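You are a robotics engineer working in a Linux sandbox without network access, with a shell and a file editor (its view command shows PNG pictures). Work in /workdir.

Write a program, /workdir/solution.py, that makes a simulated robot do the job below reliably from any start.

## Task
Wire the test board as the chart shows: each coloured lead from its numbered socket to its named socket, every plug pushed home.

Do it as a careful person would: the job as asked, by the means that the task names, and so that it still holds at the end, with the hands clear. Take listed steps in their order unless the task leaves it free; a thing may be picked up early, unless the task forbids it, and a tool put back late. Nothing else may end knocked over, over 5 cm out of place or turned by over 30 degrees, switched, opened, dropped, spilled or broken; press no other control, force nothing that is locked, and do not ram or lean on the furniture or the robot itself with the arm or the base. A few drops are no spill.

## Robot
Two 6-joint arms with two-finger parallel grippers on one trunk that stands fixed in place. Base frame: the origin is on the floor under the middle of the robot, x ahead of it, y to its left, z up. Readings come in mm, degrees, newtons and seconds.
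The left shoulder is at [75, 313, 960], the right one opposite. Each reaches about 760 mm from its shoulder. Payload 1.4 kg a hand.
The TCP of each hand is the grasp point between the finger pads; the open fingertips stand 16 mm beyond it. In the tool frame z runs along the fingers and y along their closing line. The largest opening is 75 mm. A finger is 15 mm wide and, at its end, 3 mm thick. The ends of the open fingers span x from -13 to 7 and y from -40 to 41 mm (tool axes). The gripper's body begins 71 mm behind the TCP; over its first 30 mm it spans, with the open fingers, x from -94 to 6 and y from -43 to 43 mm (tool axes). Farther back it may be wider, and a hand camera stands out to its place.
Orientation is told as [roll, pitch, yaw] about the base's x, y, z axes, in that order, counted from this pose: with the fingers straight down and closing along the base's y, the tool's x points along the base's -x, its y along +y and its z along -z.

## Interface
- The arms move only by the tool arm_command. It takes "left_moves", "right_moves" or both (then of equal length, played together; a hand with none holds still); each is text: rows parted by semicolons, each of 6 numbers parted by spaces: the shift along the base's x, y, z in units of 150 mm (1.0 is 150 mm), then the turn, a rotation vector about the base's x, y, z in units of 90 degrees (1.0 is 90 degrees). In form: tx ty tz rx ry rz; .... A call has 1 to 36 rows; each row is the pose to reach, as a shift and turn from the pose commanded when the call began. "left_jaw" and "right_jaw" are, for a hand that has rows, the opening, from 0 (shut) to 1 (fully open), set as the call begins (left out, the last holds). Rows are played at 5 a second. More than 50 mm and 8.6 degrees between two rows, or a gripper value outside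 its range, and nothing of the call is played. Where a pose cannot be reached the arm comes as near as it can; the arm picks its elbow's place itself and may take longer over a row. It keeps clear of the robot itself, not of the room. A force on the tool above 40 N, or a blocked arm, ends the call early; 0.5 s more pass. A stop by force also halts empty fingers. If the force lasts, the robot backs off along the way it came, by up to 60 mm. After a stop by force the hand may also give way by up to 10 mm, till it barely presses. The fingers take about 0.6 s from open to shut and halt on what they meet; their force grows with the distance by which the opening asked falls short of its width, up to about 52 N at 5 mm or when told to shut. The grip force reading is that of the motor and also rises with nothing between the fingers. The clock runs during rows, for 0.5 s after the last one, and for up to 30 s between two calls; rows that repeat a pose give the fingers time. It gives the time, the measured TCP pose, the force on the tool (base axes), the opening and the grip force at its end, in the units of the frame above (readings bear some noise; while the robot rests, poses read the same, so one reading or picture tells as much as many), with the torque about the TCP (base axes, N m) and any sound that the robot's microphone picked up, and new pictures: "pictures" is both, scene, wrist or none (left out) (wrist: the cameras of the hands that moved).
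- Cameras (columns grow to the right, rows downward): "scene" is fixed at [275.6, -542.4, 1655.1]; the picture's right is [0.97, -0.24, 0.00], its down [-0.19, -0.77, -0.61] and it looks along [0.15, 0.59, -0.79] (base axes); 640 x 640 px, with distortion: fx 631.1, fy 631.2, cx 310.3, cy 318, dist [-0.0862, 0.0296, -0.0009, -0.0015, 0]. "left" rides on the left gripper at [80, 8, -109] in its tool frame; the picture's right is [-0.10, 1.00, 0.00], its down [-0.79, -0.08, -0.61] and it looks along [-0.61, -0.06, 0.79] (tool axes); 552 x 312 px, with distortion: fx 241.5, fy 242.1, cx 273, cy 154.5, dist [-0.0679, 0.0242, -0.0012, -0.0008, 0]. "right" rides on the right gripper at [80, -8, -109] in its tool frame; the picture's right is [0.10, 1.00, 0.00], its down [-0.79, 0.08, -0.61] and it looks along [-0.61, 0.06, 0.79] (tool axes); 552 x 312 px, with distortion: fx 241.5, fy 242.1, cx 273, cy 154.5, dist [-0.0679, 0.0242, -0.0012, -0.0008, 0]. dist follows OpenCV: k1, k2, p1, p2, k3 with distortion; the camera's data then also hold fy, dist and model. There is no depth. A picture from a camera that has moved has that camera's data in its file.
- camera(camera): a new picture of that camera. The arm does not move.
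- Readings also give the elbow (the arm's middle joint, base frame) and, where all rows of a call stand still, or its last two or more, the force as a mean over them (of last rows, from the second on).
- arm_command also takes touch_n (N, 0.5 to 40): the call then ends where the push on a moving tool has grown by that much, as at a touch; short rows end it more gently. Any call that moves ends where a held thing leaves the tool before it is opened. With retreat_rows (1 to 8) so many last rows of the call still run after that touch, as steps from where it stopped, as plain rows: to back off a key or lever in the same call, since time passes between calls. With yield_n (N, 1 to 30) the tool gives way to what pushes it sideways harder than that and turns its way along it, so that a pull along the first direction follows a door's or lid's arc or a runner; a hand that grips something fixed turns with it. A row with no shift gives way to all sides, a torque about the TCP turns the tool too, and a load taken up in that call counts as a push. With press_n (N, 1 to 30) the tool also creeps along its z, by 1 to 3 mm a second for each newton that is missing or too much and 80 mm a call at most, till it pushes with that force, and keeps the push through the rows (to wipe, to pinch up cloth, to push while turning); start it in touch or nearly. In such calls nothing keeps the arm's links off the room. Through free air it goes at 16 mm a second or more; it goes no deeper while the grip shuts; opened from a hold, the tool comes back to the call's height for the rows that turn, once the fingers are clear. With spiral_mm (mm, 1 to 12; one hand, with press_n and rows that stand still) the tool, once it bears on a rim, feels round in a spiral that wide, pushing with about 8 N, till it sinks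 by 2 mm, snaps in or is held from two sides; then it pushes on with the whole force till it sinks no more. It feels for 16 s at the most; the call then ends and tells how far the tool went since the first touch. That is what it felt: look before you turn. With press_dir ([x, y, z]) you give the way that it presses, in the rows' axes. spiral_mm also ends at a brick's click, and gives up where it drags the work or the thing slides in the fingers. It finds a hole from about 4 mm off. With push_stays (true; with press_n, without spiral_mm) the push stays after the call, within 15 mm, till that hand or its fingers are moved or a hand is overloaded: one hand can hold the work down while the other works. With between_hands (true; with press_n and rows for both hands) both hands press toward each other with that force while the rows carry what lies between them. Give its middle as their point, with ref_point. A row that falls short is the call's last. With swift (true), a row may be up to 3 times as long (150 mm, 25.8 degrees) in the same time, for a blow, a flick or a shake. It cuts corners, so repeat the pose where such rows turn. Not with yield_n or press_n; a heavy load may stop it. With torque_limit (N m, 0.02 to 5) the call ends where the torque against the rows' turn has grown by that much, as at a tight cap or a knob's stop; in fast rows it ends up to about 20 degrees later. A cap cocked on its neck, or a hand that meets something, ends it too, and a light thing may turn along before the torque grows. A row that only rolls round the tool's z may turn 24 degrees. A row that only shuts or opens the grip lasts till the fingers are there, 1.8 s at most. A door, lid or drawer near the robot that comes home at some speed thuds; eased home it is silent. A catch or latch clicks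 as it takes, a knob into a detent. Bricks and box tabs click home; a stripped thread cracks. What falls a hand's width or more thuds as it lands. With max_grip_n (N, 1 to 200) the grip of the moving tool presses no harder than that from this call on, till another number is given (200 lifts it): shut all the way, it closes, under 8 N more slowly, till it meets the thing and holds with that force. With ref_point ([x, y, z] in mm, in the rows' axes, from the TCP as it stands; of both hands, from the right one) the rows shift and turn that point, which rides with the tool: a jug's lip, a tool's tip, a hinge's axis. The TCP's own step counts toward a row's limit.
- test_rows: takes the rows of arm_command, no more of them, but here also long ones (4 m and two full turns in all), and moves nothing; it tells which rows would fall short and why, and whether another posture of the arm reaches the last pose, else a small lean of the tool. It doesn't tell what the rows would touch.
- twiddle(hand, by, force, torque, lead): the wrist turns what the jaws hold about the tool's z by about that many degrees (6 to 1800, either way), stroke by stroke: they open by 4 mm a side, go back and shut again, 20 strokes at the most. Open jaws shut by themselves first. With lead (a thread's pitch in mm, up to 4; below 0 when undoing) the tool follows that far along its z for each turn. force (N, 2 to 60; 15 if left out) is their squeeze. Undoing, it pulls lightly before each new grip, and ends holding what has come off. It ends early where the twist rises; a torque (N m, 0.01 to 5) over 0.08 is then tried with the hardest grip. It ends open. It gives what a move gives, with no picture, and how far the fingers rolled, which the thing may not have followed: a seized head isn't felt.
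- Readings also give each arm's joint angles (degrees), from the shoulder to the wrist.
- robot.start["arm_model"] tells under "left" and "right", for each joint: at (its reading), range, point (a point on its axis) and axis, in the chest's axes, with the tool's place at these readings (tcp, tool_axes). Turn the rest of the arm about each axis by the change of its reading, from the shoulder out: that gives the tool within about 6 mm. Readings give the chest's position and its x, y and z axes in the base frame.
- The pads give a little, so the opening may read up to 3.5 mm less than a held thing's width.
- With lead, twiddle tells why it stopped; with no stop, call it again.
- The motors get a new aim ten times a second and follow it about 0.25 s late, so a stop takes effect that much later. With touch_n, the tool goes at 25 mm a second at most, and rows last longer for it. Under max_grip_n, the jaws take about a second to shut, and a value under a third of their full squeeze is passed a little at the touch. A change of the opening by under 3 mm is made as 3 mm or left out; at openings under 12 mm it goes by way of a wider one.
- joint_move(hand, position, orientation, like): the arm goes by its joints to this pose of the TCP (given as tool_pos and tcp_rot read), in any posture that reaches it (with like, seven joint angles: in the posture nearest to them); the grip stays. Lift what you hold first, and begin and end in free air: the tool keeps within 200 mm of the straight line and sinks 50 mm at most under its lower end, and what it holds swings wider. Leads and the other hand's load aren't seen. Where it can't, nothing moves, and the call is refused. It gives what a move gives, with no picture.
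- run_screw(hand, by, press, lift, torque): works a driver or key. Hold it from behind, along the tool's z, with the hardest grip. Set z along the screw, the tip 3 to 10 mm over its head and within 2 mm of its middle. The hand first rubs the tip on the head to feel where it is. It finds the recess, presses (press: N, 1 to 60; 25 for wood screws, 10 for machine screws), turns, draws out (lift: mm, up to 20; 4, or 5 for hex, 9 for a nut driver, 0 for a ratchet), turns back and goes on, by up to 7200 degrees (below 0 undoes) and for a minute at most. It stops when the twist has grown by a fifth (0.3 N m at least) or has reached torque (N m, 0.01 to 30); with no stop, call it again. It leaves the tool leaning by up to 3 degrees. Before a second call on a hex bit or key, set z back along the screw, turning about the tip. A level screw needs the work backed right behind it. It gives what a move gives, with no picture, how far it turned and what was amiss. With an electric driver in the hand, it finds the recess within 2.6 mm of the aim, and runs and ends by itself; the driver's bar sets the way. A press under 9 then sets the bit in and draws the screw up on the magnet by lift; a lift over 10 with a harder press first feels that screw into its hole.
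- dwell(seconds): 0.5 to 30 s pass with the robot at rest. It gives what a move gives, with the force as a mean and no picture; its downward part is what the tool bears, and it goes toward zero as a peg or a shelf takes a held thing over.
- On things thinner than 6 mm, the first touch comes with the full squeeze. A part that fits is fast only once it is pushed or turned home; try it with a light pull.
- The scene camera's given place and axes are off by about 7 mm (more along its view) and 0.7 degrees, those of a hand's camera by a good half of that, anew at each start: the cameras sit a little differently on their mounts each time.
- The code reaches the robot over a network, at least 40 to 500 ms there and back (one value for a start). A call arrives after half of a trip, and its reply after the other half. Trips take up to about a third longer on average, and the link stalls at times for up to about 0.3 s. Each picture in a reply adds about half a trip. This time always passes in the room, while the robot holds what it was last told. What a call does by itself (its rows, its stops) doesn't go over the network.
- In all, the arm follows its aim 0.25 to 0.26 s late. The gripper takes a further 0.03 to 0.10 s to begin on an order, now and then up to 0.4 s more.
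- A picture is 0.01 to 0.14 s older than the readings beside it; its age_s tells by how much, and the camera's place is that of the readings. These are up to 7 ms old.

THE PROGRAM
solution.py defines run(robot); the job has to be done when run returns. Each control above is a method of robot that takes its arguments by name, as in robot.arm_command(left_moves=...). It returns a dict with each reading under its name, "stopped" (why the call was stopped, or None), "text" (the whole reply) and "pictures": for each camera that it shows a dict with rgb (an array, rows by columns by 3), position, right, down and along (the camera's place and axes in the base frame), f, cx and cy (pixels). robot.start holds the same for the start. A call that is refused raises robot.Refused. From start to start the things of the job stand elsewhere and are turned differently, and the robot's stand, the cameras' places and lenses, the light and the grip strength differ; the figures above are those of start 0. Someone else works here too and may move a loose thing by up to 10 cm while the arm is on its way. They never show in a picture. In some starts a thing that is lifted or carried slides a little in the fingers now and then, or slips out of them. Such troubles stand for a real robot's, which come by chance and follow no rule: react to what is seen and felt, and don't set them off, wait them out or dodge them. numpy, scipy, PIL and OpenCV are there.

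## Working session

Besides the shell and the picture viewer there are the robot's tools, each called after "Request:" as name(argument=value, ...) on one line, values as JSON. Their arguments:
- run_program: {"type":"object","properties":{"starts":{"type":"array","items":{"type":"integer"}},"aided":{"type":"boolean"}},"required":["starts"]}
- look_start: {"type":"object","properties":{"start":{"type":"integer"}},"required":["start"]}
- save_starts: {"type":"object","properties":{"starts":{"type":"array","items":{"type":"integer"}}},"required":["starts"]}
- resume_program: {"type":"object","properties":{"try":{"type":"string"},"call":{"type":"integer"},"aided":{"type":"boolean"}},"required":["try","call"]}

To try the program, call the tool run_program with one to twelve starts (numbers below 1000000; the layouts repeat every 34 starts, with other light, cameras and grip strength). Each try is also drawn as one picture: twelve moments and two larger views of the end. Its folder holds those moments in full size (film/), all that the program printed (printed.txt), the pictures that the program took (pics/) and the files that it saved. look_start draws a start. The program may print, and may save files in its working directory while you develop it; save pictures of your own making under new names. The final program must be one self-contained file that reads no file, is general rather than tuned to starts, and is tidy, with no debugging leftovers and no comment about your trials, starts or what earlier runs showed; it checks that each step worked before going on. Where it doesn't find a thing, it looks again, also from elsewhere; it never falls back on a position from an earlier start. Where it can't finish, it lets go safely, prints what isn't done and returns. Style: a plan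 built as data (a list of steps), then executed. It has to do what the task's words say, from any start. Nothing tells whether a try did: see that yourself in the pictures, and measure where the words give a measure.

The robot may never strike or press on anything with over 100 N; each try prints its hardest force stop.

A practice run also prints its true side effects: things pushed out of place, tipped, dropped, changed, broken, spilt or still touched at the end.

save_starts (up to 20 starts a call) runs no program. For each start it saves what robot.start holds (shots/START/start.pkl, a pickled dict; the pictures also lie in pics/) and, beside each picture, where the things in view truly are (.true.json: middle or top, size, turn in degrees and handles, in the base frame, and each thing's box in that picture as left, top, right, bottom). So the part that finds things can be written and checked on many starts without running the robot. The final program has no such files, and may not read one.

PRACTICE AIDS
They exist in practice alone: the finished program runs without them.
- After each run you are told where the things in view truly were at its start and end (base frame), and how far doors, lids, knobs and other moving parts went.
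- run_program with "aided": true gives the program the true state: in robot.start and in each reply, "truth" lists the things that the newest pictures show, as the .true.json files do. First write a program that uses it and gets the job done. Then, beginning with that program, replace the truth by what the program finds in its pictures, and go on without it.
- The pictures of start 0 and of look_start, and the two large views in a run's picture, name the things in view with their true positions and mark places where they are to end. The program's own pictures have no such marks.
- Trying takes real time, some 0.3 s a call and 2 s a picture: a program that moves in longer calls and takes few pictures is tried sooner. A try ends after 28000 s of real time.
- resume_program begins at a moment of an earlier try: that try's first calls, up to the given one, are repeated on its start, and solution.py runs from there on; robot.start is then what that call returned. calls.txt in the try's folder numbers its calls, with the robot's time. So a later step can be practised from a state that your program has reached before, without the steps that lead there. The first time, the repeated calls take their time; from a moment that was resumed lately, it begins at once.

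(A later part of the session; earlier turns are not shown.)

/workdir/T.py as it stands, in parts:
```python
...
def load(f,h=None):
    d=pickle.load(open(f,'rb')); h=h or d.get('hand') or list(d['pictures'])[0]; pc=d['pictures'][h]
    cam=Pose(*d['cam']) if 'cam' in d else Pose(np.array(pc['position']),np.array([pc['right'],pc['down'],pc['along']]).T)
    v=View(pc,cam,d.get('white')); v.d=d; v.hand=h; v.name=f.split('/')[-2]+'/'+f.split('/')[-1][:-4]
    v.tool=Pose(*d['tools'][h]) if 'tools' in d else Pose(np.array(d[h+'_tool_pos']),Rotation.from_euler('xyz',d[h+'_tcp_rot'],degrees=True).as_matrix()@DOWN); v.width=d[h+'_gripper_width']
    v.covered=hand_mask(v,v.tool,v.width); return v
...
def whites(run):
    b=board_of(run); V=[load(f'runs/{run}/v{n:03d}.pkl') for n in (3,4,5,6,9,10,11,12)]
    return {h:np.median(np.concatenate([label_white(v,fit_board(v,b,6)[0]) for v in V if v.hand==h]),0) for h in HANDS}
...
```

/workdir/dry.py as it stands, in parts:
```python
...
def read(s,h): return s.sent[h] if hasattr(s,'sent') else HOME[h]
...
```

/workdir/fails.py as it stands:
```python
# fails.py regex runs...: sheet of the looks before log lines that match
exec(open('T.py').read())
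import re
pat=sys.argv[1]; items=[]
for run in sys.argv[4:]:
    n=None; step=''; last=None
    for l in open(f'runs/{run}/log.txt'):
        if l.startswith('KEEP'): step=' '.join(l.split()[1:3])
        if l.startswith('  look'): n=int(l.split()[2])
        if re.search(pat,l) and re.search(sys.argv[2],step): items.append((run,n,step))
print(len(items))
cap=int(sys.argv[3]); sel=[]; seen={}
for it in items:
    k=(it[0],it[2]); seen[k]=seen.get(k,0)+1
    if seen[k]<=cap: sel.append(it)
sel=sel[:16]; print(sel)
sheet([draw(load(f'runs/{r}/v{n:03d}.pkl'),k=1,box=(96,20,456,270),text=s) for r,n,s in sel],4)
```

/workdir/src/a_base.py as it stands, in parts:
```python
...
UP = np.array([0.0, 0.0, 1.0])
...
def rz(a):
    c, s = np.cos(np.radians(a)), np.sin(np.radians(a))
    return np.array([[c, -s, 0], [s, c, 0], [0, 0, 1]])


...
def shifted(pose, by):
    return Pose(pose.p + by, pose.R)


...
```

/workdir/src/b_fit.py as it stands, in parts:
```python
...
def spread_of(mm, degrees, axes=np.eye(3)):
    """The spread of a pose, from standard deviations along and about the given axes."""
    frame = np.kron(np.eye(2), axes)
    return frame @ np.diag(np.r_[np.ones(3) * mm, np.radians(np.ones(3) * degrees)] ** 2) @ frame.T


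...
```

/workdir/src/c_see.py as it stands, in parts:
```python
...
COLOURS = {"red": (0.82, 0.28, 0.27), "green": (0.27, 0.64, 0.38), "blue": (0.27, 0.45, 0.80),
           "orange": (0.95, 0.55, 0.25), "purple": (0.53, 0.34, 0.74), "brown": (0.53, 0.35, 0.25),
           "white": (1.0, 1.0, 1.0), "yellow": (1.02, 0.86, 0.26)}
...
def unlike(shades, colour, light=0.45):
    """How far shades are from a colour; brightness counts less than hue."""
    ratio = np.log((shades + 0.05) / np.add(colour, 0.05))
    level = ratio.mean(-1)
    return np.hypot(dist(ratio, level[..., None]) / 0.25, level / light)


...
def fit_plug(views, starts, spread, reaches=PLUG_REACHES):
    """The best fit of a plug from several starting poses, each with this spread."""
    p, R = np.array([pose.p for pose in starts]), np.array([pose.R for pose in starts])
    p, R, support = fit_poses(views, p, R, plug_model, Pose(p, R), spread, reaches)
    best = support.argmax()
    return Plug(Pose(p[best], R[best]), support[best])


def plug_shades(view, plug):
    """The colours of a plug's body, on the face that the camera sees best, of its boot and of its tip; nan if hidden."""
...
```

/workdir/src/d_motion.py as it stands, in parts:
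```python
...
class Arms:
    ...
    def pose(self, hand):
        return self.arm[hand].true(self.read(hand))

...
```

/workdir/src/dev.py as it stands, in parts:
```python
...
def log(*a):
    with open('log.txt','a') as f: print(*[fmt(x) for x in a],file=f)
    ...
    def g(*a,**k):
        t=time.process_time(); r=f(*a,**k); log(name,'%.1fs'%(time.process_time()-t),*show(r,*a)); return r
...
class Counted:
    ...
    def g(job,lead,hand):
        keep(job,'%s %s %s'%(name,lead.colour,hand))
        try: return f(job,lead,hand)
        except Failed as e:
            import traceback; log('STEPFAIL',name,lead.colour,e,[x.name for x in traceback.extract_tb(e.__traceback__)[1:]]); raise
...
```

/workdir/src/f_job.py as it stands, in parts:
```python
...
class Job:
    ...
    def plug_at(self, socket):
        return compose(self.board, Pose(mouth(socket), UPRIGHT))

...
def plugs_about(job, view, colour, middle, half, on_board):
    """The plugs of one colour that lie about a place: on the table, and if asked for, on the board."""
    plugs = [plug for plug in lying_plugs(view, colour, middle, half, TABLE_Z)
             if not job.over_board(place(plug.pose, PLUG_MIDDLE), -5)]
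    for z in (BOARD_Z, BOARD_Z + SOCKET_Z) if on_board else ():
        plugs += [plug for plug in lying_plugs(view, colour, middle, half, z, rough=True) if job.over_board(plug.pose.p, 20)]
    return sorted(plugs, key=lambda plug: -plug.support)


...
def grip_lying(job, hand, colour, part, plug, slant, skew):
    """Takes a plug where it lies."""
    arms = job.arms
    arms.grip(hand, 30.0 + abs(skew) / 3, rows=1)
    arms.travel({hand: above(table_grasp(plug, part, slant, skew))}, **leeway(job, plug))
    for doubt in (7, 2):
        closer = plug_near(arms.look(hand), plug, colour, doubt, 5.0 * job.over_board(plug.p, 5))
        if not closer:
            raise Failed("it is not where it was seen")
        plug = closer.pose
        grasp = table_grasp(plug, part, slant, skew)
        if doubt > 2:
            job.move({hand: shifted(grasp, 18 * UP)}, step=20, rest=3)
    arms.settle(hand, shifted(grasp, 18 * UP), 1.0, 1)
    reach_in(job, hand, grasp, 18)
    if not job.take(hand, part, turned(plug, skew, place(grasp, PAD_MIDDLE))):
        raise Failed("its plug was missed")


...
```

View /workdir/v/m1.png

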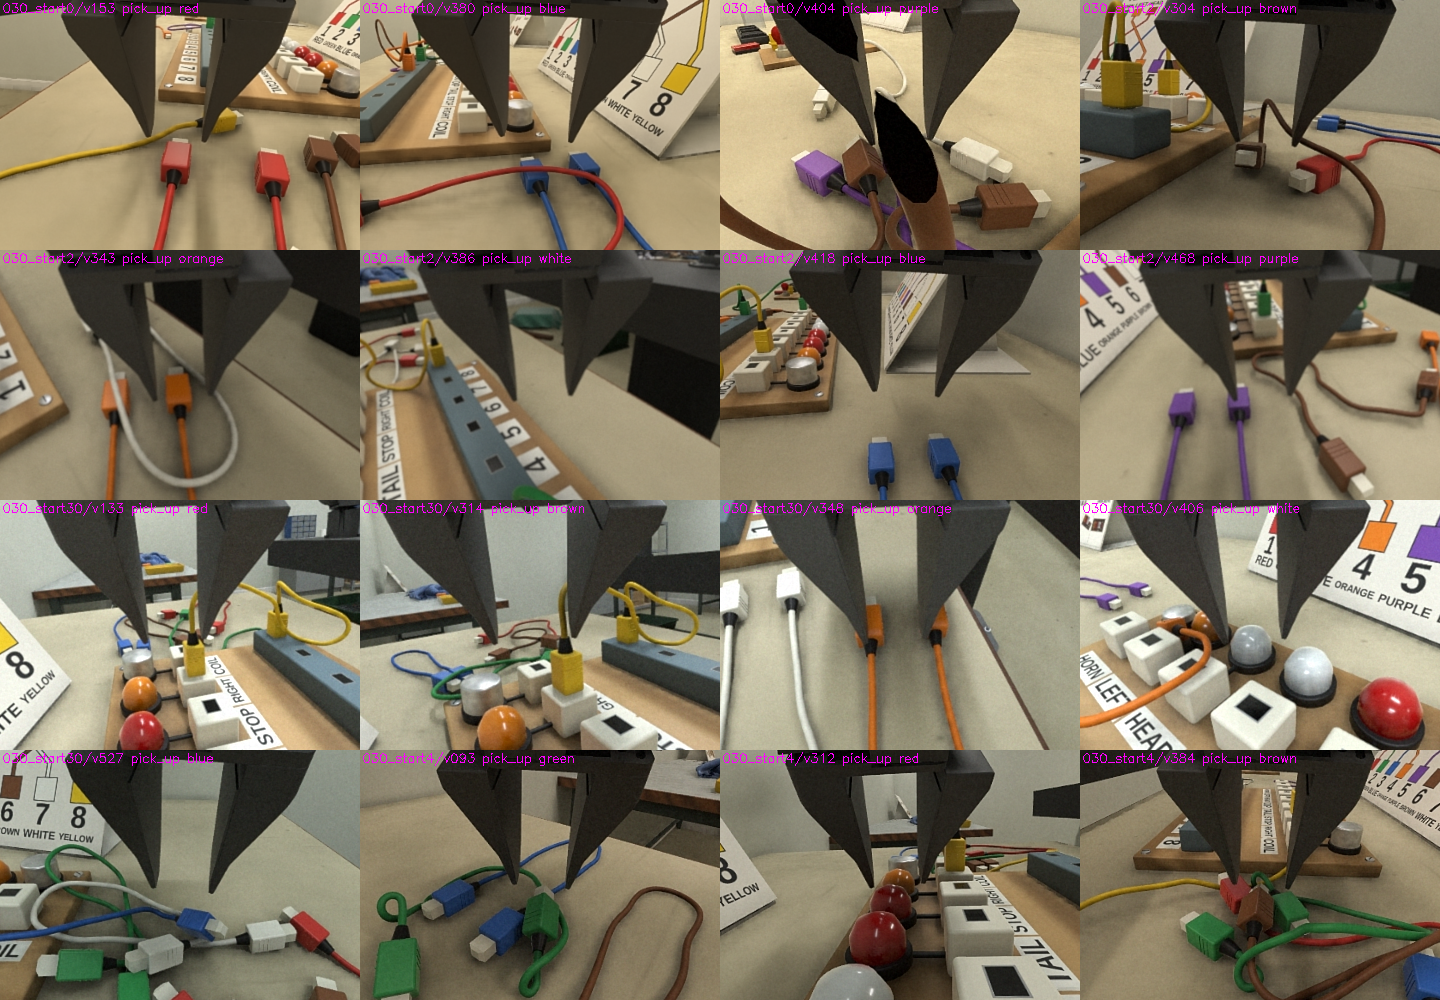

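```bash
cd /workdir; cat > t1.py <<'E'
exec(open('T.py').read())
import re
def lines(run): return open(f'runs/{run}/log.txt').read().split('\n')
for run,n,c in (('030_start0',153,'red'),('030_start0',380,'blue'),('030_start2',343,'orange'),('030_start2',418,'blue')):
    L=lines(run); i=[k for k,l in enumerate(L) if re.match(r'  look . %d '%n,l)][0]
    lp=[l for l in L[:i] if l.startswith('lying_plugs') and '(' in l][-1]; print(lp[:150]); print([l[:110] for l in L[i-3:i] if l.startswith('plug_near')])
    v=load(f'runs/{run}/v{n:03d}.pkl')
    for s,m,h in eval(lp[lp.index('[('):])[:2]:
        tip=rz(h)[:,0]; g=plug_at(np.array(m,float),tip,np.cross(UP,tip))
        st=[shifted(g,[a,b,0]) for a in (-7,-3,0,3,7) for b in (-7,-3,0,3,7)]
        p=fit_plug([v],st,spread_of([3,3,1],3)); sh=plug_shades(v,p.pose)
        print('   ',round(p.support),p.pose.p-g.p,np.round(sh,2).tolist().__repr__().replace('000000','')[:0],np.array2string(np.array(sh),precision=2).replace('\n',''),round(unlike(sh[0],COLOURS[c],.8),2))
E
python3 t1.py; python3 fails.py 'hanging_plug.*NONE' catch 2 030_start0 030_start2 030_start30 030_start4 | cut -c1-100
```

```text
lying_plugs 0.6s red [(74, [452.0, -218.0, 747.0], 89), (73, [509.0, -220.0, 747.0], 83)]
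['plug_near 0.0s 49.21 d [-0.9, 0.6, -0.5] turn 0.84 [451.1, -217.5, 746.2] wide -1 lean 90']
    49 [-1.2  1.4 -0.8]  [[0.82 0.52 0.52] [0.17 0.16 0.16] [ nan  nan  nan]] 1.87
    55 [-1.8  2.5 -1.3]  [[0.87 0.34 0.32] [0.19 0.18 0.18] [ nan  nan  nan]] 0.35
lying_plugs 0.7s blue [(85, [659.0, -157.0, 745.0], 95), (83, [617.0, -161.0, 745.0], 96)]
[]
    57 [ 0.6  0.2 -1. ]  [[0.25 0.37 0.64] [0.55 0.22 0.21] [ nan  nan  nan]] 0.52
    54 [ 0.7  0.8 -1. ]  [[0.32 0.23 0.34] [0.16 0.16 0.16] [ nan  nan  nan]] 2.81
lying_plugs 0.8s orange [(53, [253.0, 284.0, 746.0], -123)]
['plug_near 0.1s 36.6 d [-0.6, -1.7, -0.7] turn 1.4 [252.6, 282.5, 745.5] wide -33 lean 91']
    37 [-0.8 -2.7  0.1]  [[0.62 0.31 0.04] [0.09 0.09 0.08] [0.48 0.46 0.42]] 2.63
lying_plugs 0.5s blue [(70, [609.0, -178.0, 751.0], 87), (66, [655.0, -180.0, 751.0], 86)]
[]
    -2 [-1.8 -7.3  0.3]  [[0.56 0.52 0.45] [0.57 0.54 0.47] [ nan  nan  nan]] 3.32
    -6 [-2.4 -2.1  0.1]  [[0.57 0.54 0.46] [0.62 0.58 0.49] [ nan  nan  nan]] 3.35
79
[('030_start0', 170, 'catch red'), ('030_start0', 171, 'catch red'), ('030_start0', 207, 'catch brow
```

View /workdir/v/m1.png

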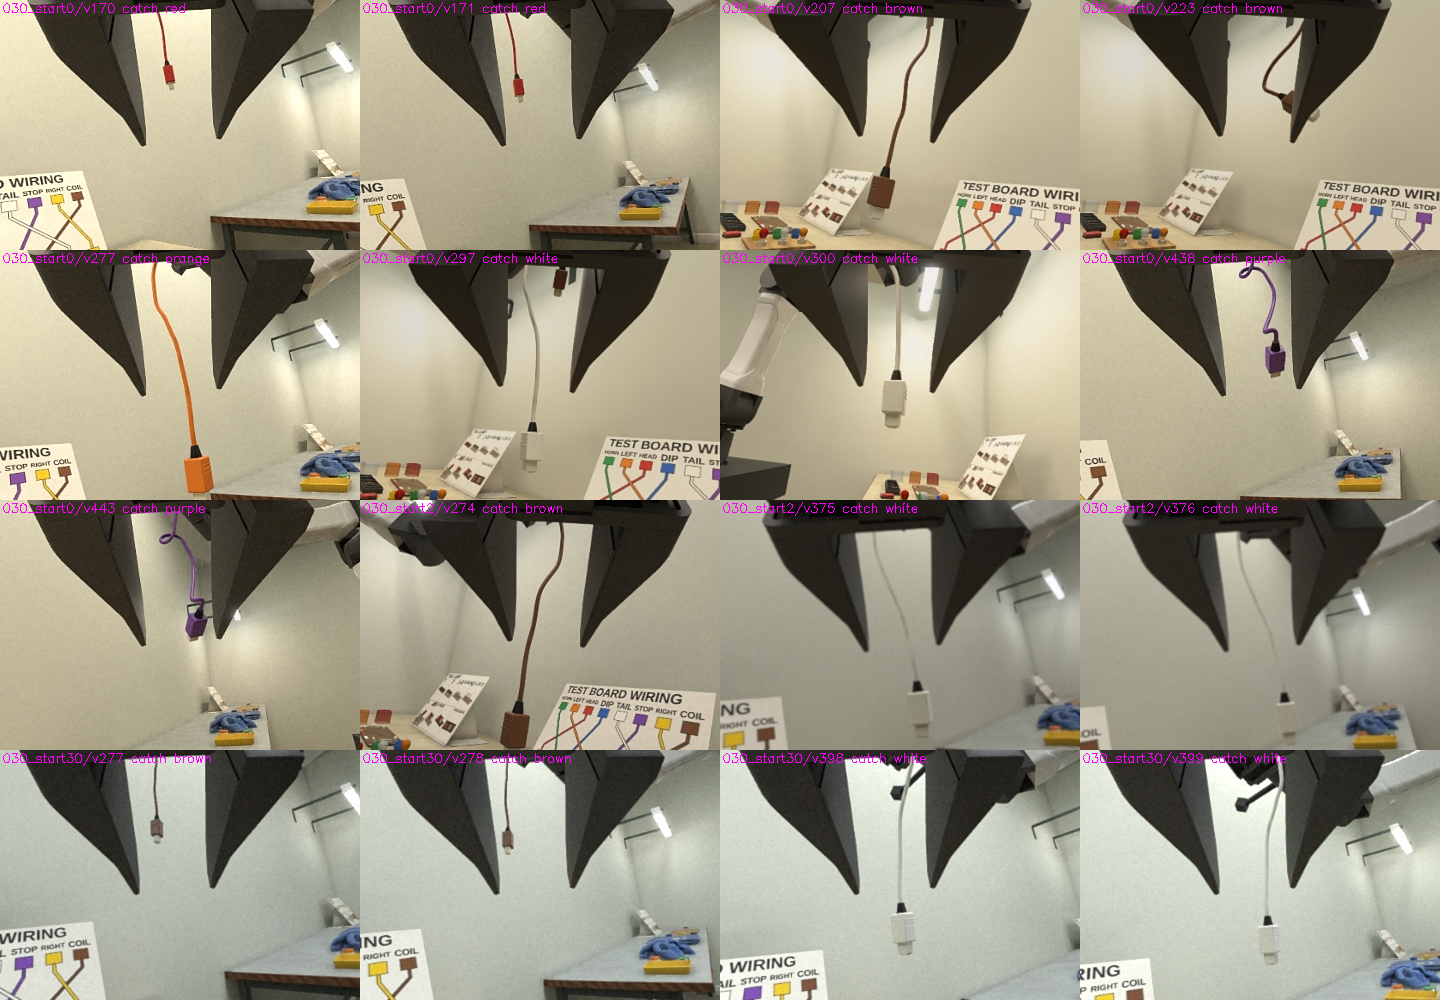

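```bash
cd /workdir; ./K 030_start2 261 400 'plug_from|plug_near|w 1[0-9]|w [0-9]\.|w 2|look.*red' | grep -v '^mv r' | awk '/^look/{l=$0;next} /^plug_from/{print l} {print}' | cut -c1-120 | head -24; echo; ./K 030_start30 89 300 | head -22;  ./K 030_start4 117 8
```

```text
look l 63 [red [373 -35 959] -180 3 red [410 -29 1314] 1 151]
plug_from [377.9 -32 960.8] wide 3 lean 3 sure 2.7 prior 3 2.0
plug_near 46.94 d [-0.6 0 -1.5] turn 2.93 [377 -32.6 959.3] wide 3 lean 4
mv l [376.2 -23.2 972] [-1.9 -45.7 -85.5] err [-2.1 0.7 -1.5] F [-1.1 0.93 0.17] w 0
look l 67 [red [371 -37 959] -180 3 red [410 -29 1314] 1 151]
plug_from [376.2 -30.5 960.6] wide 0 lean 2 sure 3.02 prior 3 2.7
plug_near 51.36 d [-1.3 -0.8 -0.8] turn 1.82 [374.8 -31.6 959.8] wide 0 lean 3
mv l [376.3 -23.3 971.5] [-2.6 -47.4 -88.2] err [-2.5 1.4 -0.5] F [-0.07 0.31 0.16] w 0
look l 71 [red [371 -36 959] -180 3 red [409 -29 1314] 1 151]
plug_from [376 -29.2 960.3] wide 0 lean 3 sure 2.18 prior 0 3.02
plug_near 49.66 d [-0.9 -0.7 -0.6] turn 3.42 [375 -30.7 959.7] wide 0 lean 5
look l 75 [red [377 -33 958] -180 2 red [409 -29 1314] 1 151]
plug_from [381.8 -26.6 959.2] wide 0 lean 2 sure 1.57 prior 0 2.18
plug_near 55.09 d [-0.7 -1.3 -0.3] turn 2.65 [380.9 -28.4 958.8] wide 0 lean 4
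mv l [381.6 -19.9 970.8] [-1.5 -46.4 -88.8] err [-2.8 1.7 -0.9] F [-0.57 0.25 0.28] w 0
look l 79 [red [375 -33 958] -179 2 red [409 -29 1314] 1 151]
plug_from [379.5 -25.9 959.1] wide 0 lean 2 sure 1.07 prior 0 1.57
plug_near 54.63 d [-0.5 -0.8 -0.5] turn 4.13 [378.9 -27.5 958.6] wide 0 lean 6
mv l [380.1 -20 971.8] [-1.3 -44.3 -88.8] err [-1.9 1.8 -0.3] F [1.36 -0.63 1.16] w 0
look l 83 [red [371 -36 958] -180 3 red [409 -29 1314] 1 151]
plug_from [375.9 -31.3 960] wide 3 lean 2 sure 1.16 prior 0 1.07
plug_near 56.26 d [-1.5 -0.5 -0.9] turn 2.98 [374.4 -32.3 959] wide 1 lean 4
look l 87 [red [377 -32 957] -179 2 red [409 -28 1314] 1 151]
plug_from [381.9 -24.8 958.1] wide -2 lean 2 sure 0.87 prior 1 1.16

KEEPin green left call 89 real 19:19:54 {right: front left: neck}
mv l [460.8 263.6 854.6] [0.3 -49.6 0.3] err [-2.5 0.2 -1.7] F [-3.55 0.69 0.72] w 15.2
mv r [422.6 153.9 1019] [-94.5 -0 141.6] err [-0.8 0.6 -2.2] F [-2.21 -3.5 1.33] w 14.8
mv l [462.3 263.1 825.9] [0.2 -49.8 0.4] err [-1.1 -0.3 -0.3] F [-0.35 0.2 2.11] w 15.2
look l 31 [green [485 254 815] 84 5 green [411 169 1020] -139 91]
held_plug 45.39 [9.3 0.1 21.1] slant 51.65 lean 1.94 centre [472.7 263.2 816.7]
fit_board 80.24 d [-0 2.1 -0.6]
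mv l [458.3 265.2 811.9] [-0.1 -50.7 1.4] err [-0.6 -0.4 0] F [0.04 -0.36 2.4] w 15.2
mv l [457.6 265.3 809.9] [-0.1 -50.6 1.4] err [-0.5 -0.7 -0.2] F [-0.03 -0.57 2.64] w 15.2
mv l [456 265.5 807.3] [-0.2 -50.8 1.8] err [5.4 -1.3 6.6] F [-2.8 0.5 8.8] w 15.2
tip_from [-5 -0 0.3]
mv l [457.5 265.8 807.1] [-0.2 -50.9 1.8] err [5.6 -1.1 6.4] F [-6.5 0.1 8.2] w 15.2
tip_from [-3.4 0.2 0.1]
mv l [458.7 265.8 807.3] [-0.2 -51 1.9] err [5.5 -1 6.6] F [-5.7 -0.4 6.9] w 15.2
tip_from [-2.2 0.2 0.3]
mv l [461 265.3 807.6] [-0.2 -51.1 1.8] err [6.4 -1.4 6.9] F [-4.6 -0.1 5.5] w 15.2
tip_from [0.1 -0.4 0.6]
mv l [461.6 266.1 807.6] [-0.2 -51 1.9] err [5.8 -0.9 6.9] F [-4.8 -0.4 6] w 15.2
tip_from [0.7 0.4 0.6]
mv l [463.4 265.7 807.4] [-0.2 -51.1 1.9] err [6.3 -1.1 6.7] F [-4 0.5 5.3] w 15.2
tip_from [2.6 -0.1 0.4]
mv l [464.2 265.6 807.4] [-0.2 -51.1 1.9] err [5.8 -1.3 6.7] F [-4.3 0.5 5.6] w 15.2
KEEPin green left call 117 real 19:20:50 {left: neck}
mv l [313.1 269.1 859.3] [0.3 -50.3 -0.8] err [2.1 -2.1 3] F [-0.06 0.47 1.06] w 15.2
mv l [313 269.2 859.2] [0.3 -50.3 -0.8] err [2 -2 32.9] F [-0.5 0 0.9] w 15.2  ["left hand out of reach approached as far as the arm can: row 1 row 1: the arm would meet 
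STEPFAILin green a move was stopped [plug_in move]
mv r [280.5 -429 1000.1] [0.3 -0.3 0.1] err [0.5 1 0.1] F [-1.99 0.77 -1.17] w 33.9
mv r [280.5 -429 1000.1] [0.3 -0.3 0.1] err [0.5 1 0.1] F [-1.54 0.77 -0.85] w 33.9
```

```bash
cd /workdir
for r in 0 2 4 30; do awk '/^KEEP/{k=$2" "$3" "$6} /held thing left/{print FILENAME,k; print p2; print p1; print $0} /^  mv/{p2=p1;p1=$0}' runs/030_start$r/log.txt; done | sed -E 's/\.0([],) ])/\1/g; s/, / /g; s/err \[[^]]*\]//; s/\[.stops.*//; s/stopped in//;s/; the comm.*//' | cut -c1-140; grep -h -o "heard:[^']*" runs/030_*/log.txt | sort | uniq -c; ./K 030_start0 1164 7; ./K 030_start2 1377 5
```

```text
runs/030_start0/log.txt catch red 953
  mv l t 2450 [359.5 -18 967] [8.2 -51.7 -52]  F [2.56 -2.47 0.55] w 40.2  
  mv l t 2451.6 [360.2 -19.6 968.6] [8.2 -52.9 -51.6]  F [2.41 -1.62 0.89] w 40.2  
  mv l t 2454.5 [360.6 -19.6 969.5] [8.3 -53.3 -51.3]  F [0.16 0.17 0.19] w 0  row 6 (left hand): the held thing left the tool
runs/030_start0/log.txt take_from_helper brown 1164
  mv r t 2894.6 [429.3 -54.7 982.7] [-22.5 -54.3 108.8]  F [-2.96 -0.92 0.14] w 15.8  
  mv l t 2897 [433.6 -32.1 957.9] [51.4 -72.8 -140.9]  F [1.41 -0.11 0.07] w 33.9  
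  mv l t 2899.2 [432.2 22.1 965.8] [50.7 -73.3 -139.8]  F [0.7 -0.5 0.3] w 33.9  row 4 (right hand): the held thing left the tool
runs/030_start2/log.txt plug_in brown 1571
  mv r t 2686.8 [468.2 -76.1 805.4] [-3 -54.2 3.2]  F [-0.51 0.64 9.26] w 14.7  
  mv r t 2687.9 [469.2 -76.6 803] [-2.5 -54.2 2.7]  F [-0.09 0.62 10.31] w 14.7  
  mv r t 2689.2 [459.4 -80.6 790.2] [-4.1 -51.3 4.5]  F [-0.32 0.54 6.64] w 0  row 3 (right hand): the held thing left the tool
runs/030_start4/log.txt plug_in yellow 565
  mv l t 1536.4 [402.6 62.9 790.8] [-1.2 -62.1 2.7]  F [-1.81 -4.08 38.11] w 15.2  row 3 (left hand): the force on the tool passed its limit
  mv l t 1538.3 [403.2 57 791.1] [-3.5 -62.2 4.2]  F [-7.43 -0.29 11.31] w 34.1  
  mv r t 1542.6 [401.6 -172.7 1159.9] [-99.9 -60.1 119.3]  F [-0.5 -0.4 -0.3] w 0  row 14 (right hand): the held thing left the tool
runs/030_start4/log.txt plug_in red 1526
  mv l t 3539 [397.1 232.9 780.3] [0.3 -48.8 1.6]  F [-2.83 -0.85 35.39] w 14.7  
  mv l t 3540.1 [396.8 232.6 780.2] [0.3 -48.8 1.5]  F [-3.6 0 33.9] w 14.7  ["left hand out of reach approached as far as the arm can: row 
  mv l t 3541.8 [348.3 244.2 776] [4 -35.8 -1.6]  F [0.5 -0.5 2.5] w 0  row 3 (left hand): the held thing left the tool
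runs/030_start4/log.txt plug_in red 1526
  mv l t 3540.1 [396.8 232.6 780.2] [0.3 -48.8 1.5]  F [-3.6 0 33.9] w 14.7  ["left hand out of reach approached as far as the arm can: row 
  mv l t 3541.8 [348.3 244.2 776] [4 -35.8 -1.6]  F [0.5 -0.5 2.5] w 0  row 3 (left hand): the held thing left the tool
  mv r t 3541.8 [366.9 123.8 1018] [99.6 -59.5 -84.2]  F [0.2 0 0.1] w 15.1  row 3 (left hand): the held thing left the tool
runs/030_start30/log.txt pick_up blue 2076
  mv r t 4257.6 [538 -107.7 765.5] [-0.3 -25 110.8]  F [3.44 -1.39 18.67] w 30.8  
  mv r t 4258.9 [537.7 -107.5 763.6] [0.7 -25.3 110.3]  F [-1.22 -2.77 25.05] w 31.2  
  mv r t 4260.9 [538.8 -105.1 767.9] [0.1 -26.4 110.2]  F [2.8 1.6 5] w 0  row 1 (right hand): the held thing left the tool
      5 heard: pop
     23 heard: snap
      2 heard: thud
      1 heard: thud, thud
mv l [433.6 -32.1 957.9] [51.4 -72.8 -140.9] err [-1.2 -0.3 -2] F [1.41 -0.11 0.07] w 33.9  [stops so far: 8 the hardest at 43 N]
mv l [432.2 22.1 965.8] [50.7 -73.3 -139.8] err [-0.8 -14.9 -6.4] F [0.7 -0.5 0.3] w 33.9 stopped in row 4 right hand: the held thing left the tool; the commanded pose is
STEPFAIL take_from_helper brown thehas slipped in the right hand [take_from_helper hand_over check_grips]
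mv r [429.9 -53.3 984.4] [-23.1 -54.5 109.6] err [-2.6 -1.9 -11.9] F [0.27 -0.15 -0.23] w 34  [stops so far: 8 the hardest at 43 N]
mv l [432.2 22.1 965.8] [50.7 -73.3 -139.8] err [0 0 0] F [0.7 -0.35 -0.51] w 33.9  [stops so far: 8 the hardest at 43 N]
mv l [277.4 429.6 1000.7] [-0 -0.2 -0.2] err [-2.6 -0.4 0.7] F [-3.04 -1.09 -1.95] w 33.9  [stops so far: 8 the hardest at 43 N]
mv r [275.7 -429.4 988] [-0.5 1.9 1] err [-4.3 0.6 -12] F [-3.5 1.02 -2.13] w 34  [stops so far: 8 the hardest at 43 N]
put_down right
mv r [318.6 -175.8 893.4] [-0.5 61.2 -85.6] err [-1.1 -2.9 -1.5] F [-0.14 0.08 -1.75] w 33.9  [stops so far: 2 the hardest at 41 N]
mv l [267.4 430.6 985] [-0.6 4.3 -2.4] err [-12.6 0.6 -15] F [0.66 0.44 0.14] w 33.9  [stops so far: 2 the hardest at 41 N]
mv l [267.4 430.6 985] [-0.6 4.3 -2.4] err [-12.6 0.6 -15] F [0.7 0.34 0.02] w 33.9  [stops so far: 2 the hardest at 41 N]
mv r [281 -433.7 995] [-0.3 1.1 -0.2] err [1 -3.7 -5] F [-0.59 0.95 -2.14] w 33.9  [stops so far: 2 the hardest at 41 N]
```

```bash
cd /workdir && wc -l src/*.py
```

```text
  199 src/a_base.py
  271 src/b_fit.py
  268 src/c_see.py
  227 src/d_motion.py
  110 src/dev.py
   99 src/e_survey.py
  701 src/f_job.py
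   98 src/g_plan.py
 1973 total
```

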